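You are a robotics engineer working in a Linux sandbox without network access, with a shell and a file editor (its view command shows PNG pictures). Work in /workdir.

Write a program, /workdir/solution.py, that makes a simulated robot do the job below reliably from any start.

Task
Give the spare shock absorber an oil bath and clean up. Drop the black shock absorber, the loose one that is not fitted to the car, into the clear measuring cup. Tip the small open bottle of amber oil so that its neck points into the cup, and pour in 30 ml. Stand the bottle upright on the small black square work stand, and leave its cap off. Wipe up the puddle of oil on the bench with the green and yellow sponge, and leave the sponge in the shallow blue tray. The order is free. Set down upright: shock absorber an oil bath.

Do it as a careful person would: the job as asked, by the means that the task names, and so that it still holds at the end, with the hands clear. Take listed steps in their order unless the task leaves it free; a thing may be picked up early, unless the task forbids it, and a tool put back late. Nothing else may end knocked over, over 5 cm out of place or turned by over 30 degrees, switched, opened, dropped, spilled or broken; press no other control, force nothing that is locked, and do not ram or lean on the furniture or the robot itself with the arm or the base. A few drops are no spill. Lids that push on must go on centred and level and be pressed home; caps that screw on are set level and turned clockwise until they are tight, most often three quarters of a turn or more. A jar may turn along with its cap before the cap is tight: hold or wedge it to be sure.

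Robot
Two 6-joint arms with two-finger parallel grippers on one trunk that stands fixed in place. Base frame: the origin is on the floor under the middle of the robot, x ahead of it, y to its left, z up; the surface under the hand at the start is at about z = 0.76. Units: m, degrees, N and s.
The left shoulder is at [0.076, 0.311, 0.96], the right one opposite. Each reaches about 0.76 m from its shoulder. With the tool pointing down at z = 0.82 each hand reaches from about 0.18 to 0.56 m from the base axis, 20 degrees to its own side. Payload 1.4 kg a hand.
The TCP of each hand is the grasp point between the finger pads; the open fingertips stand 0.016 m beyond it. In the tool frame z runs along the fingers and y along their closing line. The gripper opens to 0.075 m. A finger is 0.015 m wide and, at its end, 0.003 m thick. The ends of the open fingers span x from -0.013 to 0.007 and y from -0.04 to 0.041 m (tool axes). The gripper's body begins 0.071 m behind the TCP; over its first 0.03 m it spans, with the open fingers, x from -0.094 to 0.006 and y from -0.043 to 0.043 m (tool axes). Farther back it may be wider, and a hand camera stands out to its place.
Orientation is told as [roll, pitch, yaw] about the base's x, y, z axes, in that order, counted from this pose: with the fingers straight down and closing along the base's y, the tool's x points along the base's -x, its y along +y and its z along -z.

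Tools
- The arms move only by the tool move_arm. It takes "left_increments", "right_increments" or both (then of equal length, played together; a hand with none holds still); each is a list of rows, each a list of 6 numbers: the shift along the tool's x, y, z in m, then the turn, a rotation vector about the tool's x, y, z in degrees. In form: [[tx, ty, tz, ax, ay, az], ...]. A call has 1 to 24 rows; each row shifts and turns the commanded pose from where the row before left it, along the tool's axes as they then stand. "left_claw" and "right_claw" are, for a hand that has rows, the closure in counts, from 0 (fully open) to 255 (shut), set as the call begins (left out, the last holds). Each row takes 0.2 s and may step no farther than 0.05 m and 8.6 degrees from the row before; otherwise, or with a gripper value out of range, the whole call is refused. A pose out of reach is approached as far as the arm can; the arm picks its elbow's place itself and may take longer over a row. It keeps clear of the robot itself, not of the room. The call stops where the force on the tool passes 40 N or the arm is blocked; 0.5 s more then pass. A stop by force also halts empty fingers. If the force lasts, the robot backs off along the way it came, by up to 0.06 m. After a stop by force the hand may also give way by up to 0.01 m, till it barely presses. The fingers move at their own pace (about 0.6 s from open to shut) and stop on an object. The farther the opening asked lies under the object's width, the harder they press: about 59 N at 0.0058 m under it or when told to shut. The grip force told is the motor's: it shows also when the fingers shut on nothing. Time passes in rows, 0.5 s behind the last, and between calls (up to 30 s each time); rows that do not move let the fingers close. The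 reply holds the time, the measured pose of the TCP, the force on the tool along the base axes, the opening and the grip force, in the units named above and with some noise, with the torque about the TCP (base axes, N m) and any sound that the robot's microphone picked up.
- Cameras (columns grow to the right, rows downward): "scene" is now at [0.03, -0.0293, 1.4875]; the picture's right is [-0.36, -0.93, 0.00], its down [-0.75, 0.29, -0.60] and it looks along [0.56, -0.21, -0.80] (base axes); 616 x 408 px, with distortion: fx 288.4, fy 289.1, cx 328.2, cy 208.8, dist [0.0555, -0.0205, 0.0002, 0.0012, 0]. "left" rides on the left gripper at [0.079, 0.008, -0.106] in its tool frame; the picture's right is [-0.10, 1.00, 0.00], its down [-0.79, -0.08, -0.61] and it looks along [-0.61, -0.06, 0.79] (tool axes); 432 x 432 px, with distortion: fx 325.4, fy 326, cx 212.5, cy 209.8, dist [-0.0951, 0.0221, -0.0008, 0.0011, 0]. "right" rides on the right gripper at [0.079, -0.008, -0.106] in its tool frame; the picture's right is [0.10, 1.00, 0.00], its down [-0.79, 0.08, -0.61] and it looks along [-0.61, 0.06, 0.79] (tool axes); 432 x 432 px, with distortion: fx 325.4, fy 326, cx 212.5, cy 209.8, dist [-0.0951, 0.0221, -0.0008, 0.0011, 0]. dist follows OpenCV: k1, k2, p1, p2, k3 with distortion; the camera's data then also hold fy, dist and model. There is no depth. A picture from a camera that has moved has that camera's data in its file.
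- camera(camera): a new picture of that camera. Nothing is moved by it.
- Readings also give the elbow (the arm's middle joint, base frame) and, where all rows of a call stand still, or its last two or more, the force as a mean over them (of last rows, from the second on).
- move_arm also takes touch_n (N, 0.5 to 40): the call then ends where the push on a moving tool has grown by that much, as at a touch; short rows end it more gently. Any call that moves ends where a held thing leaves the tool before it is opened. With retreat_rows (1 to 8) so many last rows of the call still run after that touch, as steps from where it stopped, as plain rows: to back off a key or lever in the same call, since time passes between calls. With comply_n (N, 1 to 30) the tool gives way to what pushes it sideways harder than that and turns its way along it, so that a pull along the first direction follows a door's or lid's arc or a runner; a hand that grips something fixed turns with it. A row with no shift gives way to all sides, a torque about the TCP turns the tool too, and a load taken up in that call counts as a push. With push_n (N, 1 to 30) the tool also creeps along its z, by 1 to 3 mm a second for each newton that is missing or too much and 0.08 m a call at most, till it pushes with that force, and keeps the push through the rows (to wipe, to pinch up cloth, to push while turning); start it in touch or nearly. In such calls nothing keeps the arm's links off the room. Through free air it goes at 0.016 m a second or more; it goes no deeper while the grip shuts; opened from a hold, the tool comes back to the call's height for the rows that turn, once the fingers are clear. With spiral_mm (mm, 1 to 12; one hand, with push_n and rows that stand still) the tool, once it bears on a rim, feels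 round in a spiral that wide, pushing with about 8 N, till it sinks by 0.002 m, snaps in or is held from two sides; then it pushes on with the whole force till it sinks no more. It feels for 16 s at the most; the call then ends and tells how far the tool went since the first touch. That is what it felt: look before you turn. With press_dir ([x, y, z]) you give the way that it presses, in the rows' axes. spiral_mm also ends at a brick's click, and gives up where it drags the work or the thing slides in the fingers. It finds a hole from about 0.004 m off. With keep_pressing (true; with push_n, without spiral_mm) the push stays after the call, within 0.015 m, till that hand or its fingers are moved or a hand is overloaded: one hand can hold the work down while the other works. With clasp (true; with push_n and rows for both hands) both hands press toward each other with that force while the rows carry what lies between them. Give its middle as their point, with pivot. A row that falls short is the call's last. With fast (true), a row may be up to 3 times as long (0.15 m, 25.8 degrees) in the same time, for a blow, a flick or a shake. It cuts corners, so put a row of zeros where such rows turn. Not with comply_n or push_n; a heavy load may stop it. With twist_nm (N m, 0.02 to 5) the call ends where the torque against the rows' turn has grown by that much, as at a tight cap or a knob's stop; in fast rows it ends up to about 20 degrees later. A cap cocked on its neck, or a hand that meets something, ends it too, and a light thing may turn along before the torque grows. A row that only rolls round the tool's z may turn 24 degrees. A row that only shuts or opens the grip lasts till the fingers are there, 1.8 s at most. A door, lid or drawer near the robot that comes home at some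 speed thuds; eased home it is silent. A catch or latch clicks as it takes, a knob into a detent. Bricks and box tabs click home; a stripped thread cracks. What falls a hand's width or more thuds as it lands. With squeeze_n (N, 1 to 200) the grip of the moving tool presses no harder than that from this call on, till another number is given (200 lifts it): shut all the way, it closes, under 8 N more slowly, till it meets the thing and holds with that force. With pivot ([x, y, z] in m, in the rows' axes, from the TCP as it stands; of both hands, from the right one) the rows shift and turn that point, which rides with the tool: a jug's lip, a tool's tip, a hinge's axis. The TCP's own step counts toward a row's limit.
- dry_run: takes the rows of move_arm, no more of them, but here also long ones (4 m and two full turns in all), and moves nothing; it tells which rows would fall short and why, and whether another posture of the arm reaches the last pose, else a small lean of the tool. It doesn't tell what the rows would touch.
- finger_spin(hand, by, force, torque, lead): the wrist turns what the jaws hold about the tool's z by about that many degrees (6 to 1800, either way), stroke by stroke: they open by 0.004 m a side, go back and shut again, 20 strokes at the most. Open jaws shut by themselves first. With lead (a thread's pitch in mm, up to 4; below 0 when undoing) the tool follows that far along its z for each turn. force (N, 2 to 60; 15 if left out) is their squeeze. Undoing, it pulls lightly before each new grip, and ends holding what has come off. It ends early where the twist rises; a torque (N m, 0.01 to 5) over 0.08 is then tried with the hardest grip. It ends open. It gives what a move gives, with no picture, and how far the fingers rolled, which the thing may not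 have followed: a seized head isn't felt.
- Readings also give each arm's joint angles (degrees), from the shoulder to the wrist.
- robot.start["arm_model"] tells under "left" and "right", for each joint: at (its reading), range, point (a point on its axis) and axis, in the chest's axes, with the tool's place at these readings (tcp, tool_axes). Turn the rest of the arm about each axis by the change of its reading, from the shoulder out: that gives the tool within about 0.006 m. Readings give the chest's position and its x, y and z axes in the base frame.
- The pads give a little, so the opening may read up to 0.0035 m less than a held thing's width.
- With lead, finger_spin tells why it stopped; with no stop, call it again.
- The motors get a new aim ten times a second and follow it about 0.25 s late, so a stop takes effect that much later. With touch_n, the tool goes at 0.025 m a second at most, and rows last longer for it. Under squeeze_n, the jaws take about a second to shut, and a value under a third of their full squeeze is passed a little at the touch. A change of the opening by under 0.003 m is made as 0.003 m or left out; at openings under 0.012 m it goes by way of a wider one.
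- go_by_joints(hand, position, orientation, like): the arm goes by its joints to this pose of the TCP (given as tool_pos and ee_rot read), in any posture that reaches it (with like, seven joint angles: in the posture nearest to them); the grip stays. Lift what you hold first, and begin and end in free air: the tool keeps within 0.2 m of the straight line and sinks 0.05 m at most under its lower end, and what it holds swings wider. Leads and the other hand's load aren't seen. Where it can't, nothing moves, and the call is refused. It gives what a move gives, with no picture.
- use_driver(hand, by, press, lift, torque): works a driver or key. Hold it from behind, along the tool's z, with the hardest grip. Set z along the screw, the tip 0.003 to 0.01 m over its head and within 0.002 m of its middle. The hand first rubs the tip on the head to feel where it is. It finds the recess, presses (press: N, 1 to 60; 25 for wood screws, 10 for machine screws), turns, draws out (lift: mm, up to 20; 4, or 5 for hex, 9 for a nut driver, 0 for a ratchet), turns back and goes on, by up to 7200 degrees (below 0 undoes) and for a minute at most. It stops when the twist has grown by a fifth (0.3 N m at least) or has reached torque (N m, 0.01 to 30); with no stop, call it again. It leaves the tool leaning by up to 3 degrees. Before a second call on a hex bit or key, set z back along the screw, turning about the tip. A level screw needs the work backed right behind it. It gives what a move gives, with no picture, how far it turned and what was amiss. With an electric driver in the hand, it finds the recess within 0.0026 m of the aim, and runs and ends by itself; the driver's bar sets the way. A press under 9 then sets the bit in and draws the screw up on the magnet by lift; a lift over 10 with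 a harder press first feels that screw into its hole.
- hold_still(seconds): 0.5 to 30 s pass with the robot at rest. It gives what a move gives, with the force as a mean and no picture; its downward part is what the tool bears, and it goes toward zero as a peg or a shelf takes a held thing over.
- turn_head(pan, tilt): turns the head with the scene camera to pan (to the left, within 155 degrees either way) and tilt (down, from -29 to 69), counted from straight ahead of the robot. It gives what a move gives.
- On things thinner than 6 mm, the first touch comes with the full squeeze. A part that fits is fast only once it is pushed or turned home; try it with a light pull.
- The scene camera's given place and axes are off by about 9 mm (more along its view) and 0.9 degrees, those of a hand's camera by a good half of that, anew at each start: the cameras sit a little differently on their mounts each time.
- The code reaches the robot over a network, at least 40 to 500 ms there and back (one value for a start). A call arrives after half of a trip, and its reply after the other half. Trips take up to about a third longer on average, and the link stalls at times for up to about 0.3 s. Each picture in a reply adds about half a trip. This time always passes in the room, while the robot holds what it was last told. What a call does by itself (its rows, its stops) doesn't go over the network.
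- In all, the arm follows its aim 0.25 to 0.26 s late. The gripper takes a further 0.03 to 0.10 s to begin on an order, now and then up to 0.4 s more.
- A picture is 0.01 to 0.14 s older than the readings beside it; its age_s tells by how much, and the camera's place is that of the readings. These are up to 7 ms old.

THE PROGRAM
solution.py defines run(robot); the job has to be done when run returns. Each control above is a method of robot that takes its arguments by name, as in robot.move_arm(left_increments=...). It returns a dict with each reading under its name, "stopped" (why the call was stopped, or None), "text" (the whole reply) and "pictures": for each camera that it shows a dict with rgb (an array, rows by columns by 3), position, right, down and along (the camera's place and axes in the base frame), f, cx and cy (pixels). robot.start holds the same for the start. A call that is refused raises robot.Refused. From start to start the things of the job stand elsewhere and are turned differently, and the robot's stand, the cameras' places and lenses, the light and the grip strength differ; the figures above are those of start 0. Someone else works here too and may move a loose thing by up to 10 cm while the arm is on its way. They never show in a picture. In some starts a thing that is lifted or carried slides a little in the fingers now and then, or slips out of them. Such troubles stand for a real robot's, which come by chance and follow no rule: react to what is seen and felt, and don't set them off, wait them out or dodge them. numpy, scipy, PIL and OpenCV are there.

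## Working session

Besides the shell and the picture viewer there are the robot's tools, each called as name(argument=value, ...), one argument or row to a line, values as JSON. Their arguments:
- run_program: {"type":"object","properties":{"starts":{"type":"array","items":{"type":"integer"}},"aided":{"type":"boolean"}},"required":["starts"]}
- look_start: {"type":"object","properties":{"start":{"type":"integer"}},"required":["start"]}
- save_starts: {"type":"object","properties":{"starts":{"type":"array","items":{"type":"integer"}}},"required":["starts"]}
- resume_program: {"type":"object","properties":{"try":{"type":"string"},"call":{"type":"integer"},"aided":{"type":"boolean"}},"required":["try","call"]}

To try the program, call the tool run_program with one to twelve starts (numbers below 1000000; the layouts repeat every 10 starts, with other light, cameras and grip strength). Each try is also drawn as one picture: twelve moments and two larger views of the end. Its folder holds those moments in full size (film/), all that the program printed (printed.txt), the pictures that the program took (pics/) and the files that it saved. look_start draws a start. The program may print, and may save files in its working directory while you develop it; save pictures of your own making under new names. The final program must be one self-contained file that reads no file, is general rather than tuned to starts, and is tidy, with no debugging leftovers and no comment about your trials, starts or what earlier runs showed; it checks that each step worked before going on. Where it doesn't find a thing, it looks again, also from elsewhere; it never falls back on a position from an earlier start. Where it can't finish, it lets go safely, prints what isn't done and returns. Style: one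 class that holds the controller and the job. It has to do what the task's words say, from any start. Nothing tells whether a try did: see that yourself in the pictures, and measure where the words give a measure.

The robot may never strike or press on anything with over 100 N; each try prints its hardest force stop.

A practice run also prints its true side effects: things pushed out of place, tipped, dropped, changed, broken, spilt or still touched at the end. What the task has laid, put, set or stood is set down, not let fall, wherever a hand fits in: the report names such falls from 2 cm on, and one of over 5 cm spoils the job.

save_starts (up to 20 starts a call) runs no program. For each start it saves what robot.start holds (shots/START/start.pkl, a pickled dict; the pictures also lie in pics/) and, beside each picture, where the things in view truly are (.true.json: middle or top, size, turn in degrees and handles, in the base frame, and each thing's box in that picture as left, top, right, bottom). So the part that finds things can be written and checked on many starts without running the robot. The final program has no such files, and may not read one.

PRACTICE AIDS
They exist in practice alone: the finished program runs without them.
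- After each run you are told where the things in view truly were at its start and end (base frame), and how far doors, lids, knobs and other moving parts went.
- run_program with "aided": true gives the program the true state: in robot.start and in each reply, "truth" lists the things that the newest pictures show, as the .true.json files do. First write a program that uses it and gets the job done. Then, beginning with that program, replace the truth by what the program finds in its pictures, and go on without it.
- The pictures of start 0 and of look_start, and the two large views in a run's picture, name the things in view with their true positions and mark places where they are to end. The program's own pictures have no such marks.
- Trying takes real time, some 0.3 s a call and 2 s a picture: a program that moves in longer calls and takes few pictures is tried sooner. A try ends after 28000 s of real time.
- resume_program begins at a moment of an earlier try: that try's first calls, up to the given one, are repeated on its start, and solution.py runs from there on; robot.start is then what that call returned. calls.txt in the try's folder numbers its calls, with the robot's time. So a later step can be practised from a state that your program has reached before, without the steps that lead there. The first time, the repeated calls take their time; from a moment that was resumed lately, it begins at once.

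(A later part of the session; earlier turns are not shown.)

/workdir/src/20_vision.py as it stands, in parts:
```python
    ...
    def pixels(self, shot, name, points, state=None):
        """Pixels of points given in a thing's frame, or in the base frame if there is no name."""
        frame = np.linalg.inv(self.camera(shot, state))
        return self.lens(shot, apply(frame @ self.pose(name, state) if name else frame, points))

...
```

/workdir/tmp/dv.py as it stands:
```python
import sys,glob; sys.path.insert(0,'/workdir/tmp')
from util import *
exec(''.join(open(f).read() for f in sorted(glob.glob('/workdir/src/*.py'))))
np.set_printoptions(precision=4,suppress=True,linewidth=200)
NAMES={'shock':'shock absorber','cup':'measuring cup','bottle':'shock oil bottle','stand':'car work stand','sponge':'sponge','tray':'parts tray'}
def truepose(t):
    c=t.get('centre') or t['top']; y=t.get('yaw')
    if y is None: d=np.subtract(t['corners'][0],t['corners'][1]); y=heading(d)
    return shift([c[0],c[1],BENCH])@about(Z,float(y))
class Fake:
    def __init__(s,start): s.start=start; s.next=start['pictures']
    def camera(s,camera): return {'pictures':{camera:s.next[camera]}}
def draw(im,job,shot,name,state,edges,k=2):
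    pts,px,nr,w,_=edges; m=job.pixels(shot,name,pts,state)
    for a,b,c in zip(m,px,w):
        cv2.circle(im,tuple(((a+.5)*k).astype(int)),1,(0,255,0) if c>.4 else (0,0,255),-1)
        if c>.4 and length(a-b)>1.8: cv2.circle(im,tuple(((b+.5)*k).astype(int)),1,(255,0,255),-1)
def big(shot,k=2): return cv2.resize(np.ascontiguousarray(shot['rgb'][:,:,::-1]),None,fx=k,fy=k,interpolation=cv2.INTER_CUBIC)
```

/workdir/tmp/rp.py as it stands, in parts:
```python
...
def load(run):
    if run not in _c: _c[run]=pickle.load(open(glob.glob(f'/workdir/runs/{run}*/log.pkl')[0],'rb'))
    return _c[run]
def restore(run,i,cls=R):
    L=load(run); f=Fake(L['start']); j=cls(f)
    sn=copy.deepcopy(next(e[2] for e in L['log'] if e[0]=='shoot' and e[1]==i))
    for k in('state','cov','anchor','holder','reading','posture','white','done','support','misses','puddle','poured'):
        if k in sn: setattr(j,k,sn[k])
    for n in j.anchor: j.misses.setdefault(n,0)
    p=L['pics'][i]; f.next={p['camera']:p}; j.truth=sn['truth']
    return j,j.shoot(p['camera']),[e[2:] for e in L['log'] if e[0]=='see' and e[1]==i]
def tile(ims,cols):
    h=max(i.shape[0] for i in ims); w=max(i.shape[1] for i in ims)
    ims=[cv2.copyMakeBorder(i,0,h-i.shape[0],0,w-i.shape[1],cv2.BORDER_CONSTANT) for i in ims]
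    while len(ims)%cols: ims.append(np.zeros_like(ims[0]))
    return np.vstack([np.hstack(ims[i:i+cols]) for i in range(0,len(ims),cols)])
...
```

run_program(
  starts=[102,104],
  aided=true,
)

```text
start 102: the program ran to its end; ended at 569 s after 326 calls; force stops 0; side effects: shock oil tipped; spilled 24 ml or g; something was spilt; picture: runs/023_start102/film.png
truly, at the start (base frame, m): shock absorber middle [0.506, 0.197, 0.768], turned -7.0 degrees; measuring cup middle [0.558, 0.275, 0.79], turned 0.0 degrees; shock oil bottle middle [0.575, -0.028, 0.814], turned 178.0 degrees; car work stand top [0.67, 0.1, 0.81], turned 180.0 degrees; sponge middle [0.421, -0.134, 0.776]; parts tray middle [0.549, -0.167, 0.77], turned -51.0 degrees; motor wire middle [0.701, -0.412, 0.762], turned -80.0 degrees; battery pack middle [0.705, -0.17, 0.771], turned -94.0 degrees; motor wire middle [0.736, -0.412, 0.762], turned -90.0 degrees; battery pack middle [0.775, -0.16, 0.771], turned -87.0 degrees; electric motor middle [0.805, -0.32, 0.787], turned -90.0 degrees; electric motor middle [0.805, -0.38, 0.787], turned -90.0 degrees; oil bottle cap middle [0.71, -0.02, 0.768], turned -90.0 degrees; car work stand middle [0.67, 0.1, 0.785], turned -90.0 degrees
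truly, at the end (base frame, m): shock absorber middle [0.562, 0.262, 0.788], turned -64.0 degrees; measuring cup middle [0.56, 0.264, 0.79], turned 3.0 degrees; shock oil bottle middle [0.643, 0.033, 0.782], turned 129.0 degrees; car work stand top [0.67, 0.1, 0.81], turned -180.0 degrees; sponge middle [0.549, -0.159, 0.781]; parts tray middle [0.547, -0.161, 0.77], turned -52.0 degrees
truly, parts that move: front left car wheel turns from 0 (shut) to 360 (open) degrees: -0 at the start, -0 to -0 on the way, -0 at the end; left steering hub turns from -18 (shut) to 18 (open) degrees: -0 at the start, -0 to -0 on the way, -0 at the end; front suspension arm turns from 0 (shut) to 6 (open) degrees: -0 at the start, -0 to -0 on the way, -0 at the end; front suspension arm turns from 0 (shut) to 6 (open) degrees: -0 at the start, -0 to -0 on the way, -0 at the end; front right car wheel turns from 0 (shut) to 360 (open) degrees: -0 at the start, -0 to -0 on the way, -0 at the end; right steering hub turns from -18 (shut) to 18 (open) degrees: -0 at the start, -0 to -0 on the way, -0 at the end; kitchen scale tare button slides from 0 (shut) to 2 (open) mm: -0 at the start, -0 to -0 on the way, -0 at the end; motor shaft turns from 0 (shut) to 360 (open) degrees: 0 at the start, 0 to 0 on the way, 0 at the end
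pour: the bottle is not where it was expected
pour: the bottle is not where it was expected
pour: the bottle is not where it was expected
pour: the bottle is not where it was expected
pour: the bottle is not where it was expected
pour: the bottle is not where it was expected
stand_bottle: the bottle is not where it was expected
stand_bottle: the bottle is not where it was expected
stand_bottle: the bottle is not where it was expected
stand_bottle: the bottle is not where it was expected
stand_bottle: the bottle is not where it was expected
stand_bottle: the bottle is not where it was expected
The cup was last measured at 0.0 ml of oil.
Not done: the cup does not hold 30 ml of oil.
Not done: the bottle is not on the work stand.

start 104: the program ran to its end; ended at 274 s after 155 calls; force stops 0; side effects: none; picture: runs/023_start104/film.png
truly, at the start (base frame, m): shock absorber middle [0.467, 0.166, 0.768], turned 20.0 degrees; measuring cup middle [0.585, 0.138, 0.79], turned -154.0 degrees; shock oil bottle middle [0.64, -0.057, 0.814], turned -15.0 degrees; car work stand top [0.72, 0.05, 0.81], turned 180.0 degrees; sponge middle [0.466, -0.14, 0.776]; parts tray middle [0.621, -0.187, 0.77], turned 110.0 degrees
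truly, at the end (base frame, m): shock absorber middle [0.587, 0.137, 0.788], turned -29.0 degrees; measuring cup middle [0.585, 0.138, 0.79], turned -154.0 degrees; shock oil bottle middle [0.708, 0.055, 0.864], turned -5.0 degrees; car work stand top [0.72, 0.05, 0.81], turned 180.0 degrees; sponge middle [0.623, -0.196, 0.78]; parts tray middle [0.621, -0.197, 0.77], turned 112.0 degrees
truly, parts that move: front left car wheel turns from 0 (shut) to 360 (open) degrees: -0 at the start, -0 to -0 on the way, -0 at the end; left steering hub turns from -18 (shut) to 18 (open) degrees: -0 at the start, -0 to -0 on the way, -0 at the end; front suspension arm turns from 0 (shut) to 6 (open) degrees: -0 at the start, -0 to -0 on the way, -0 at the end; front suspension arm turns from 0 (shut) to 6 (open) degrees: -0 at the start, -0 to -0 on the way, -0 at the end; right steering hub turns from -18 (shut) to 18 (open) degrees: -0 at the start, -0 to -0 on the way, -0 at the end; front right car wheel turns from 0 (shut) to 360 (open) degrees: -0 at the start, -0 to -0 on the way, -0 at the end; charger mode dial turns from 0 (shut) to 120 (open) degrees: 0 at the start, 0 to 0 on the way, 0 at the end; motor shaft turns from 0 (shut) to 360 (open) degrees: 0 at the start, 0 to 0 on the way, 0 at the end
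pour: the bottle slipped from the fingers
The cup was last measured at 30.0 ml of oil.
```

```bash
cd /workdir/tmp && grep -v "^     \(left\|right\)" ../runs/023_start102/out.txt | cut -c1-130 | awk 'NR<=22 || /bottle|^==|^#/' | head -120
```

```text
== regroup 0.0
#0 scene t=8.3
  search tray (0.98, array([ 0.54, -0.18])) (0.22, array([ 0.8413, -0.3911]))
     tray ok q1.00 s0.16 u0.16 e(-6 -14 0) y-1
  search sponge (0.94, array([ 0.416, -0.148])) (0.38, array([ 0.7334, -0.134 ]))
     sponge ok q0.95 s0.37 u0.37 e(-8 -12 0)
  search stand (0.82, array([0.6566, 0.0842])) (0.34, array([0.8563, 0.0057]))
     stand ok q0.87 s0.06 u0.06 e(-9 -13 0)
  search shock (0.82, array([0.4985, 0.184 ])) (0.42, array([ 0.7858, -0.3397]))
     shock ok q0.87 s0.07 u0.07 e(-7 -13 0) y-8
  search bottle (1.0, array([ 0.5722, -0.0397])) (0.52, array([ 0.6705, -0.1966]))
     bottle ok q0.98 s0.06 u0.06 e(-6 -11 0)
  search cup (0.99, array([0.5517, 0.2604])) (0.39, array([ 0.7095, -0.3008]))
     cup ok q1.00 s0.02 u0.02 e(-5 -14 0)
  patch 274 [0.4824 0.0291 0.76  ] 0.0
== calibrate 8.3
#1 left t=14.2
     stand ok q0.72 s1.36 u1.69 e(-8 -10 0)
     shock ok q0.89 s0.08 u2.34 e(-6 -10 0) y-6
     bottle ok q0.93 s2.20 u2.48 e(-8 -9 0)
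     cup ok q0.95 s0.20 u0.20 e(-7 -12 0)
#2 left t=17.8
     bottle NO q0.52 s0.20 e(-9 -8 0)
#3 left t=20.9
#4 right t=27.9
     bottle ok q0.87 s0.26 u0.72 e(-9 -3 0)
#5 right t=31.6
     bottle ok q0.95 s0.32 u0.49 e(-8 -3 0)
== wipe 31.6
#6 right t=33.9
     bottle NO q0.46 s0.23 e(-9 -3 0)
#7 right t=36.3
     bottle ok q0.84 s0.03 u0.49 e(-9 -4 0)
#8 right t=41.9
#9 right t=53.3
     bottle ok q0.94 s0.52 u2.46 e(-7 -1 0)
== regroup 53.3
#10 scene t=59.6
     bottle ok q0.98 s0.02 u0.03 e(-7 -1 0)
== wipe 59.6
#11 right t=75.7
     bottle NO q0.10 s0.26 e(-75 -63 32)
== regroup 75.7
#12 scene t=82.3
     bottle NO q0.16 s0.55 e(-75 -63 32)
  search bottle (0.4, array([ 0.6726, -0.1451])) (0.35, array([0.6114, 0.004 ]))
  SEARCH WRONG bottle False [0.643, 0.033, 0.782]
#13 scene t=83.8
     bottle NO q0.20 s0.60 e(-75 -63 32)
  search bottle (0.48, array([ 0.6728, -0.187 ])) (0.43, array([ 0.6801, -0.1531]))
  SEARCH WRONG bottle False [0.643, 0.033, 0.782]
#14 scene t=85.4
     bottle NO q0.14 s0.75 e(-75 -63 32)
  search bottle (0.5, array([ 0.6742, -0.1911])) (0.49, array([ 0.6759, -0.1264]))
  SEARCH WRONG bottle False [0.643, 0.033, 0.782]
#15 left t=89.0
     bottle NO q0.10 s0.64 e(-75 -63 32)
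  search bottle (0.48, array([0.6167, 0.0199])) (0.29, array([0.5847, 0.1267]))
  SEARCH WRONG bottle False [0.643, 0.033, 0.782]
== stow_sponge 92.7
#16 right t=97.1
#17 right t=102.3
#18 right t=114.8
== regroup 114.8
#19 scene t=121.8
     bottle NO q0.18 s0.55 e(-75 -63 32)
  search bottle (0.43, array([ 0.6726, -0.1451])) (0.38, array([0.6114, 0.003 ]))
  SEARCH WRONG bottle False [0.643, 0.033, 0.782]
#20 scene t=123.2
     bottle NO q0.10 s0.36 e(-75 -63 32)
  search bottle (0.47, array([ 0.6743, -0.1927])) (0.44, array([ 0.6785, -0.1475]))
  SEARCH WRONG bottle False [0.643, 0.033, 0.782]
#21 scene t=124.8
     bottle NO q0.17 s0.53 e(-75 -63 32)
  search bottle (0.48, array([ 0.676 , -0.1844])) (0.48, array([ 0.3179, -0.0514]))
  SEARCH WRONG bottle False [0.643, 0.033, 0.782]
#22 left t=128.4
     bottle NO q0.12 s0.96 e(-75 -63 32)
  search bottle (0.51, array([0.6169, 0.0199])) (0.3, array([0.5838, 0.1291]))
  SEARCH WRONG bottle False [0.643, 0.033, 0.782]
#23 right t=135.8
     bottle NO q0.30 s1.58 e(-75 -63 32)
  search bottle (0.64, array([0.6179, 0.0075])) (0.47, array([ 0.6701, -0.2045]))
     bottle ok q0.72 s0.20 u0.20 e(-21 -23 32)
== seat_sponge 139.8
#24 right t=143.4
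#25 right t=157.4
== regroup 157.4
#26 scene t=164.3
     bottle NO q0.47 s0.09 e(-22 -23 32)
  search bottle (0.39, array([ 0.6811, -0.1121])) (0.36, array([0.6114, 0.0008]))
  SEARCH WRONG bottle False [0.643, 0.033, 0.782]
#27 scene t=165.7
     bottle NO q0.52 s0.18 e(-22 -23 32)
  search bottle (0.51, array([ 0.6727, -0.1909])) (0.42, array([ 0.6203, -0.0017]))
  SEARCH WRONG bottle False [0.643, 0.033, 0.782]
#28 scene t=167.3
     bottle NO q0.49 s0.06 e(-22 -23 32)
  search bottle (0.51, array([ 0.6742, -0.1911])) (0.43, array([ 0.6736, -0.1232]))
  SEARCH WRONG bottle False [0.643, 0.033, 0.782]
#29 left t=170.9
     bottle NO q0.54 s0.16 e(-22 -23 32)
  search bottle (0.47, array([0.6162, 0.018 ])) (0.32, array([0.5849, 0.1268]))
  SEARCH WRONG bottle False [0.643, 0.033, 0.782]
#30 right t=178.3
     bottle ok q0.70 s0.14 u0.18 e(-22 -23 32)
== pour 182.1
#31 left t=186.7
     bottle ok q0.47 s0.42 u6.17 e(-19 -18 32)
#32 left t=189.7
     bottle NO q0.27 s50.85 e(-19 -18 32)
     bottle NO q0.20 s23.32 e(-19 -18 32)
  TROUBLE RuntimeError('the bottle is not where it was expected')
== regroup 189.7
#33 scene t=197.4
     bottle NO q0.43 s0.18 e(-19 -18 32)
  search bottle (0.38, array([ 0.6811, -0.1121])) (0.35, array([0.6114, 0.004 ]))
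  SEARCH WRONG bottle False [0.643, 0.033, 0.782]
#34 scene t=198.8
     bottle NO q0.60 s0.35 u20.37 e(-19 -18 32)
```

```bash
cd /workdir/tmp && sed -n '/^== wipe 31/,/^== regroup 75/p' ../runs/023_start102/out.txt | cut -c1-130 | grep -v "stand\|shock\|cup"; python - <<'E'
from rp import *
ims=[]
for i in (0,10,12):
    j,sh,_=restore('023_start102',i); K=4; im=big(sh,K)
    sn=next(e[2] for e in load('023_start102')['log'] if e[0]=='shoot' and e[1]==i+1)
    for p in j.pixels(sh,None,sn['puddle']): cv2.circle(im,tuple(((p+.5)*K).astype(int)),1,(0,0,255),-1)
    c=j.pixels(sh,None,np.array([[.53,.01,.76]]))[0]; ims.append(cv2.getRectSubPix(im,(600,500),tuple(c*K)))
j,sh,_=restore('023_start102',9); ims.append(big(sh,1.15)); j,sh,_=restore('023_start102',11); ims.append(big(sh,1.15))
cv2.imwrite('a.png',tile(ims,3))
L=load('023_start102')
for e in L['log']:
    if e[0]=='sent' and 42<e[3]['t']<78 and e[1]=='right': print(e[3]['t'],len(e[2]),np.round(e[2][[0,len(e[2])//2,-1],:3,3],3).tolist(),np.round(e[3]['right_ee_rot']),e[5]['shock oil bottle']['centre'])
E
```

```text
== wipe 31.6
#6 right t=33.9
     right ok q0.82 s0.07 u0.07 
     sponge ok q0.96 s2.29 u1.81 e(-8 -6 0)
     tray ok q0.86 s0.51 u0.35 e(-8 -4 0) y0
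     bottle NO q0.46 s0.23 e(-9 -3 0)
#7 right t=36.3
     right ok q0.88 s0.11 u0.11 
     sponge ok q0.92 s1.04 u2.74 e(-8 -6 0)
     tray ok q0.88 s0.40 u0.34 e(-7 -4 0) y0
     bottle ok q0.84 s0.03 u0.49 e(-9 -4 0)
  grasping sponge e(-8 -6 0) [0.421, -0.134, 0.776] None tool [ 0.4089 -0.1411  0.7888] open 0.0751 [-6.9, -1.8, 2.6]
  STOPPED stopped in row 1 (right hand): the held thing left the tool; the commanded pose is now the 0.0398 6.7
#8 right t=41.9
     sponge ok q0.72 s0.16 u3.67 e(-7 -6 -0)
     tray ok q0.75 s0.14 u0.50 e(-7 -4 0) y0
#9 right t=53.3
     sponge ok q0.72 s0.02 u0.65 e(-5 -6 3)
     bottle ok q0.94 s0.52 u2.46 e(-7 -1 0)
== regroup 53.3
#10 scene t=59.6
     tray ok q1.00 s0.01 u0.10 e(-7 -2 0) y-0
     bottle ok q0.98 s0.02 u0.03 e(-7 -1 0)
  patch 37 [0.5    0.0159 0.76  ] 0.0
== wipe 59.6
#11 right t=75.7
     sponge ok q0.69 s0.11 u3.27 e(-10 -1 1)
     bottle NO q0.10 s0.26 e(-75 -63 32)
== regroup 75.7
45.0 11 [[0.42, -0.117, 0.838], [0.437, 0.001, 0.837], [0.424, 0.068, 0.812]] [  3. -21.  59.] [0.575, -0.028, 0.814]
47.8 11 [[0.424, 0.067, 0.804], [0.459, 0.049, 0.792], [0.485, 0.034, 0.792]] [  3. -23.  59.] [0.575, -0.028, 0.814]
49.7 7 [[0.478, 0.043, 0.804], [0.452, 0.056, 0.802], [0.439, 0.063, 0.8]] [  2. -23.  59.] [0.575, -0.028, 0.814]
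51.7 7 [[0.451, 0.055, 0.795], [0.473, 0.04, 0.793], [0.483, 0.033, 0.791]] [  3. -22.  59.] [0.575, -0.028, 0.814]
53.3 5 [[0.487, 0.036, 0.817], [0.487, 0.035, 0.84], [0.486, 0.035, 0.849]] [  3. -22.  59.] [0.575, -0.028, 0.814]
58.6 23 [[0.489, 0.029, 0.873], [0.497, -0.307, 0.959], [0.257, -0.502, 1.035]] [  0. -14.  -0.] [0.575, -0.028, 0.814]
65.3 24 [[0.288, -0.502, 1.026], [0.547, -0.228, 0.896], [0.537, -0.035, 0.814]] [  4. -23.  29.] [0.631, 0.006, 0.782]
69.1 16 [[0.54, -0.034, 0.808], [0.507, 0.015, 0.791], [0.483, 0.057, 0.791]] [  3. -21.  29.] [0.643, 0.033, 0.782]
71.6 10 [[0.495, 0.048, 0.804], [0.518, 0.004, 0.801], [0.529, -0.018, 0.8]] [  5. -22.  29.] [0.643, 0.033, 0.782]
74.2 10 [[0.523, -0.007, 0.799], [0.497, 0.035, 0.792], [0.483, 0.055, 0.79]] [  3. -21.  29.] [0.643, 0.033, 0.782]
75.7 5 [[0.486, 0.058, 0.813], [0.488, 0.059, 0.84], [0.488, 0.059, 0.849]] [  3. -23.  29.] [0.643, 0.033, 0.782]
```

View /workdir/tmp/a.png

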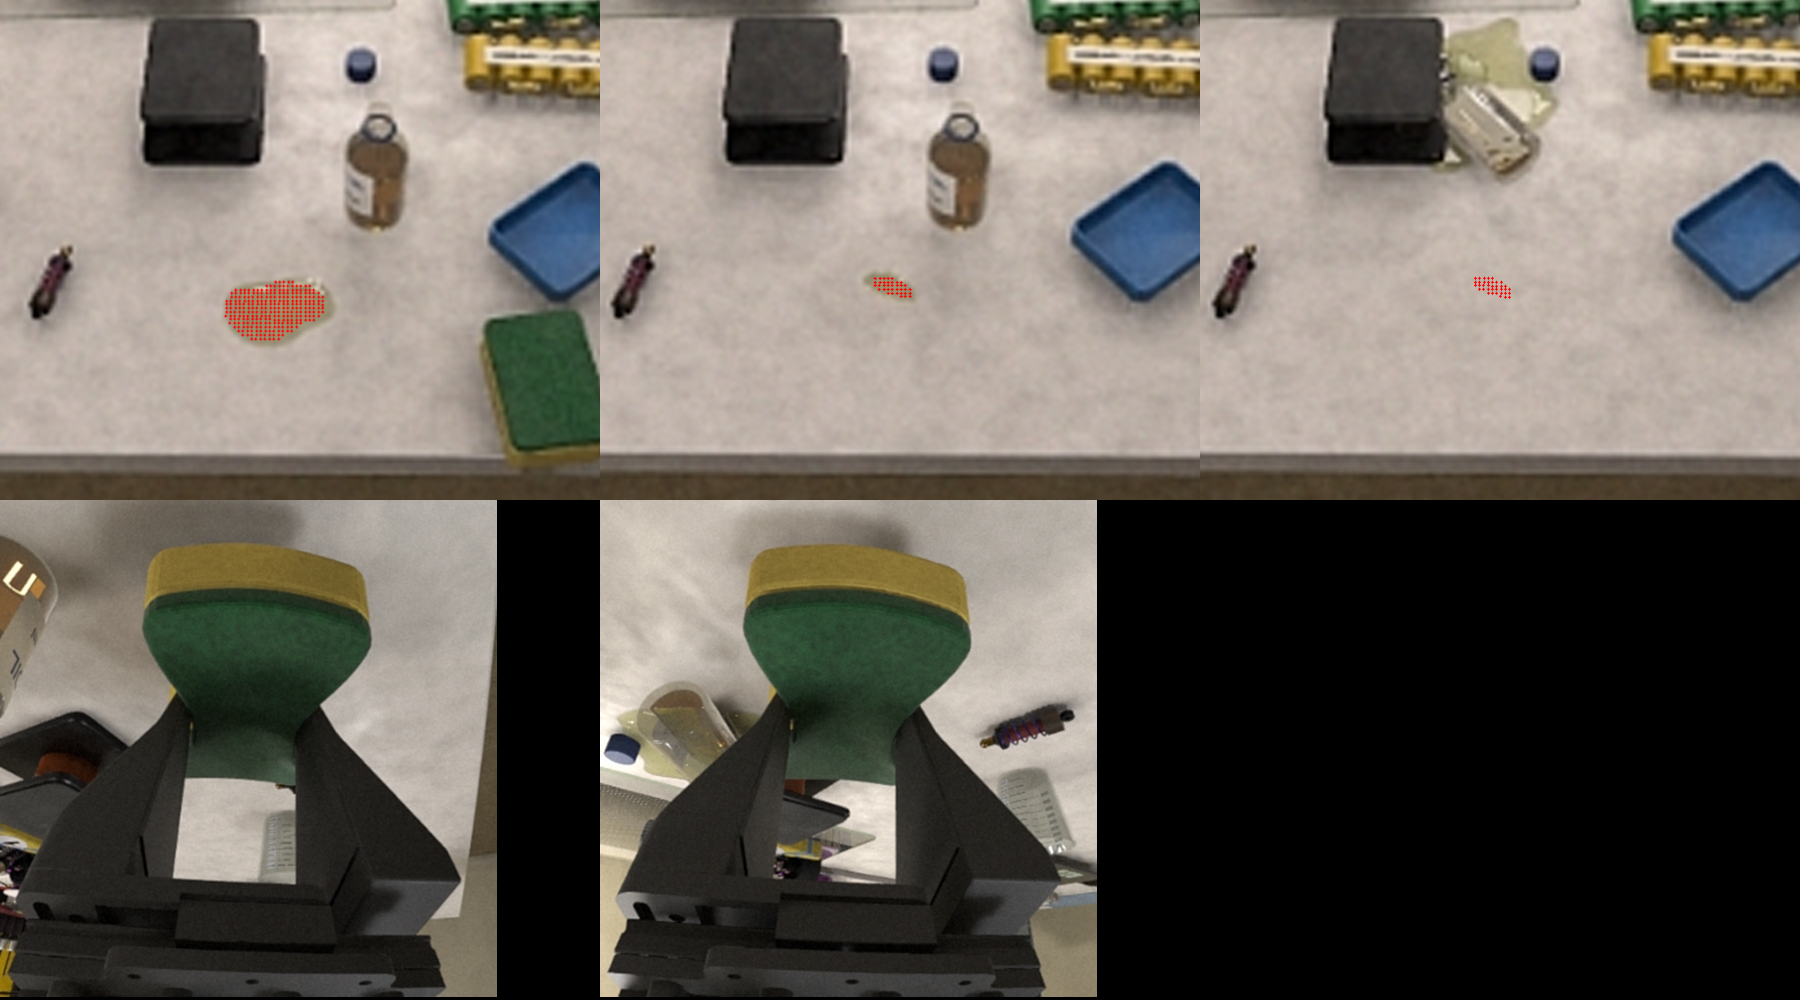

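```bash
cd /workdir && wc -l src/*.py && cat src/00_head.py src/05_models.py
```

```text
  100 src/00_head.py
  101 src/05_models.py
  164 src/10_state.py
  283 src/20_vision.py
  130 src/30_motion.py
  239 src/40_plan.py
   74 src/45_dose.py
  295 src/50_job.py
    2 src/98_note.py
 1388 total
"""Oil bath for a shock absorber: pour the oil, stand the bottle away, put the shock in, wipe up.

Poses are 4x4 matrices in the base frame, lengths are metres and angles degrees. One Kalman filter
holds the errors of the arms and cameras together with the poses of the things; it is fed by
fitting the things' outlines to edges in the pictures.
"""
import re

import cv2
import numpy as np
from scipy import ndimage
from scipy.spatial.distance import cdist
from scipy.spatial.transform import Rotation

X, Y, Z = np.eye(3)
BENCH = 0.76
OPEN = 0.075
SIDES = ("left", "right")


def turn(vector):
    """Pose(s) turned by a rotation vector."""
    vector = np.asarray(vector, float)
    pose = np.tile(np.eye(4), vector.shape[:-1] + (1, 1))
    matrices = Rotation.from_rotvec(vector.reshape(-1, 3), degrees=True).as_matrix()
    pose[..., :3, :3] = matrices.reshape(vector.shape + (3,))
    return pose


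def about(axis, angle):
    return turn(np.multiply.outer(angle, axis))


def shift(vector):
    vector = np.asarray(vector, float)
    pose = np.tile(np.eye(4), vector.shape[:-1] + (1, 1))
    pose[..., :3, 3] = vector
    return pose


def along(axis, length):
    return shift(np.multiply.outer(length, axis))


def nudge(six):
    """Pose(s) from a shift and a rotation vector."""
    return shift(six[..., :3]) @ turn(six[..., 3:])


def place(pose):
    return pose[..., :3, 3]


def rotvec(pose):
    return Rotation.from_matrix(pose[..., :3, :3]).as_rotvec(degrees=True)


def heading(vector):
    return np.degrees(np.arctan2(vector[..., 1], vector[..., 0]))


def length(vector):
    return np.linalg.norm(vector, axis=-1)


def apply(pose, points):
    return points @ np.swapaxes(pose[..., :3, :3], -1, -2) + pose[..., None, :3, 3]


def hand(yaw, lean=0.0, side=0.0):
    """Tool attitude: fingers down, tipped forward by lean and sideways by side, facing yaw."""
    return about(Z, yaw) @ about(X, side) @ about(Y, 180.0 - np.asarray(lean))


def grid(*axes):
    """Every combination of the given values, one flat array for each argument."""
    return [a.ravel().astype(float) for a in np.meshgrid(*axes, indexing="ij")]


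def rings(profile, count=32):
    """Points of a body of revolution about z, from (height, radius) pairs."""
    angle = np.linspace(0, 2 * np.pi, count, endpoint=False)
    return np.array([(r * np.cos(a), r * np.sin(a), z) for z, r in profile for a in angle])


def pillow(wide, profile):
    """Points of the sponge between the fingers, where its ends bulge, from (height, inset) pairs."""
    across = np.sin(np.radians(np.linspace(-90, 90, 15)))
    return np.array([(end * (.048 - .003 * v ** 2 - .008 * v ** 18 - inset), v * (wide / 2 - inset), z)
                     for z, inset in profile for end in (-1, 1) for v in across])


def slab(long, wide, corner, profile):
    """Points of a box with rounded corners, from (height, inset) pairs."""
    angle = np.radians(np.linspace(0, 90, 5))
    return np.array([(i * (long / 2 - corner + (corner - inset) * np.cos(a)),
                      j * (wide / 2 - corner + (corner - inset) * np.sin(a)), z)
                     for z, inset in profile for i in (-1, 1) for j in (-1, 1) for a in angle])


def ramp(value, zero, one):
    return np.clip((value - zero) / (one - zero), 0, 1)


# The things, each in a frame that lies in the middle of its foot.
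CUP_HEIGHT, CUP_RIM, CUP_FOOT = 0.060, 0.0285, 0.0205
CUP_FLOOR, CUP_BORE, CUP_FLARE = 0.003, 0.0203, 0.114
MOUTH = 0.108
STAND_TOP = 0.050
TRAY_RIM, TRAY_FLOOR = 0.020, 0.003
BOTTLE = rings([(0, .022), (.023, .022), (.046, .022), (.058, .022), (.069, .022), (.077, .0175),
                (.085, .013), (.092, .0115), (.100, .0085), (MOUTH, .0085)], 10)
SHOCK_AXIS = along(Z, 0.008) @ about(Y, 90.0)

# Outlines: convex parts as (material, points, the span of heights whose outline can be trusted).
SHAPES = {
    "tray": [("blue", slab(.100, .075, .010, [(0, .002), (.003, 0), (.019, 0), (.020, .001)]), (-1, 1))],
    "sponge": [("green", slab(.090, .060, .008, [(.025, 0), (.030, 0), (.032, .002)]), (-1, 1)),
               ("sponge", slab(.090, .060, .008, [(0, .002), (.002, 0), (.030, 0)]), (-1, .022))],
    "stand": [("dark", slab(.100, .080, .008, [(.043, 0), (.048, 0), (.050, .002)]), (-1, 1)),
              ("dark", slab(.108, .086, .008, [(0, 0), (.006, 0)]), (-1, 1))],
    "shock": [("deep", apply(SHOCK_AXIS, rings([(-.022, .005), (-.018, .0078), (.018, .0078),
                                                (.022, .005)], 16)), (-1, 1)),
              ("deep", apply(SHOCK_AXIS, rings([(-.0305, .001), (-.028, .003), (.028, .003),
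                                                (.0305, .001)], 12)), (-1, 1))],
    "bottle": [("amber", rings([(.0013, .0203), (.004, .0209), (.030, .0209)]), (-1, .014)),
               ("collar", rings([(.0893, .0112), (.0903, .0121), (.0913, .0112)]), (-1, 1))],
    "cup": [("glass", rings([(0, CUP_FOOT), (CUP_HEIGHT, CUP_RIM)]), (-1, 1))],
}
# The sponge looks otherwise in the fingers and in the tray, and so do tall things from high above.
SQUEEZED = [("green", pillow(.060, [(.025, 0), (.030, 0), (.032, .002)]), (-1, 1)),
            ("sponge", pillow(.064, [(0, .002), (.002, 0), (.030, 0)]), (-1, .022))]
SOAKED = [("green", slab(.094, .065, .008, [(.025, 0), (.031, 0), (.033, .002)]), (-1, 1))]
FROM_ABOVE = {
    "bottle": [("shade", rings([(0, .021), (.002, .022), (.069, .022), (.092, .0115)]), (-1, .085))],
    "stand": [("dark", slab(.100, .080, .008, [(0, -.003), (.006, -.003), (.048, 0), (.050, .002)]), (-1, 1))],
}
CLOUDS = {name: np.concatenate([part[1] for part in parts]) for name, parts in SHAPES.items()} | {"bottle": BOTTLE}
# What tells a thing from others of its outline: a material, and the points where it shows.
SIGNS = {"tray": ("blue", rings([(.004, .025)], 12)), "sponge": ("green", rings([(.032, .02)], 12)),
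         "stand": ("dark", rings([(.050, .03)], 12)), "cup": ("haze", rings([(.045, .015)], 12)),
         "shock": ("spring", np.outer(np.linspace(-.012, .012, 8), X) + .010 * Z),
         "bottle": ("golden", rings([(.004, .010), (.004, .017), (.065, .012)], 12))}
# Room taken on the bench: half length, half width, rounding around these, height.
FOOTPRINTS = {"tray": (.045, .033, .005, TRAY_RIM), "sponge": (.040, .025, .005, .032),
              "stand": (.047, .037, .005, STAND_TOP), "shock": (.023, 0, .008, .016),
              "bottle": (0, 0, .022, MOUTH), "cup": (0, 0, CUP_RIM, CUP_HEIGHT)}
ROUND = ("bottle", "cup")
ARM = {"bottle": "left", "shock": "left", "sponge": "right"}
# Least and greatest opening of a good hold, opening on the way there, opening asked, squeeze in N.
GRIPS = {"bottle": (.034, .048, OPEN, 0, 25), "shock": (.006, .021, .040, 0, 20),
         "sponge": (.020, .050, OPEN, .040, 200)}
PRESS_OPENING = 0.034

# The steps in their order: the things that each needs, its tries, and what is amiss while it is not done.
STEPS = {"wipe": (("sponge",), 6, "the puddle is not wiped up"),
         "stow_sponge": (("sponge", "tray"), 6, "the sponge is not in the tray"),
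         "seat_sponge": ((), 3, "the sponge does not lie flat in the tray"),
         "pour": (("bottle", "cup"), 6, "the cup does not hold 30 ml of oil"),
         "stand_bottle": (("bottle", "stand"), 6, "the bottle is not on the work stand"),
         "bathe_shock": (("shock", "cup"), 6, "the shock absorber is not in the cup")}

DOSE = 30.0
# Blur makes the column of oil look this much taller than the scale on the cup tells.
HALO = 0.0013
# Tilts of the bottle: on its way to the cup, where the first tip starts from, and the most it is given.
READY, FIRST, DEEPEST = 35.0, 70.0, 110.0
# Millilitres for each degree past the brink of pouring: in one short tip, and when left to drain.
TIP_YIELD, DRAIN_YIELD = 1.8, 4.5

# The cost of a pose that cannot be used.
NEVER = 1000.0

# The gripper in the tool frame; a finger's y counts outward from its pad.
FINGERTIP = np.array([(.005, 0, .016), (.005, .002, .016), (-.005, 0, .016), (.006, 0, 0), (.006, .0055, 0),
                      (-.020, 0, 0)])
FINGER_SHANK = np.array([(.006, .005, 0), (.006, .022, -.050), (.006, 0, -.050), (-.020, 0, 0),
                         (-.050, 0, -.035), (.006, 0, 0)])
FINGER_BALLS = np.array([(.004, .0015, .014, .002), (-.004, .0015, .014, .002), (.002, .004, -.005, .004),
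                         (-.020, .004, -.005, .004), (0, .007, -.025, .007), (-.020, .007, -.025, .007),
                         (-.037, .007, -.027, .007), (-.004, .010, -.050, .011), (-.030, .010, -.050, .011),
                         (-.060, .010, -.050, .011), (-.084, .010, -.062, .011)])
BODY_BALLS = np.array([(x, y, -.086, .017) for x in (-.079, -.044, -.009) for y in (-.028, 0, .028)]
                      + [(-.044, 0, -.125, .035), (-.044, 0, -.166, .040), (.079, 0, -.113, .024),
                         (.040, 0, -.113, .008)])

# Joints: azimuth, shoulder, elbow, wrist pitch, wrist yaw, roll.
UPPER_ARM, FOREARM, WRIST_LINK, SHOULDER_OFFSET, LIMB_RADIUS = 0.264, 0.2522, 0.074, 0.020, 0.06
TRUNK_FRONT, TRUNK_TOP = 0.17, 0.93
WRIST = np.array([-0.044, 0.0, -0.1664])
JOINT_LOW = np.array([-120, -88, 17, -74, -88, -118])
JOINT_HIGH = np.array([120, 118, 161, 101, 88, 118])
ELBOW_RESERVE = np.array([0, 0, 4, 0, 0, 0])
# For each joint: its lag by friction and by weight, its give for each N m, and how its error varies with posture.
FRICTION = np.array([0.2, 0.7, 0.4, 0.25, 0.28, 0.33])
SAG = np.array([0.0, 0.05, -0.25, 0.15, 0.0, 0.0])
BOTTLE_SAG = np.array([0.0, -0.3, -0.2, -0.2, 0.0, 0.0])
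SOFTNESS = np.array([0.4, 0.4, 0.37, 1.1, 1.1, 1.1])
DRIFT = np.array([0.15, 0.2, 0.2, 0.3, 0.3, 0.3])
```

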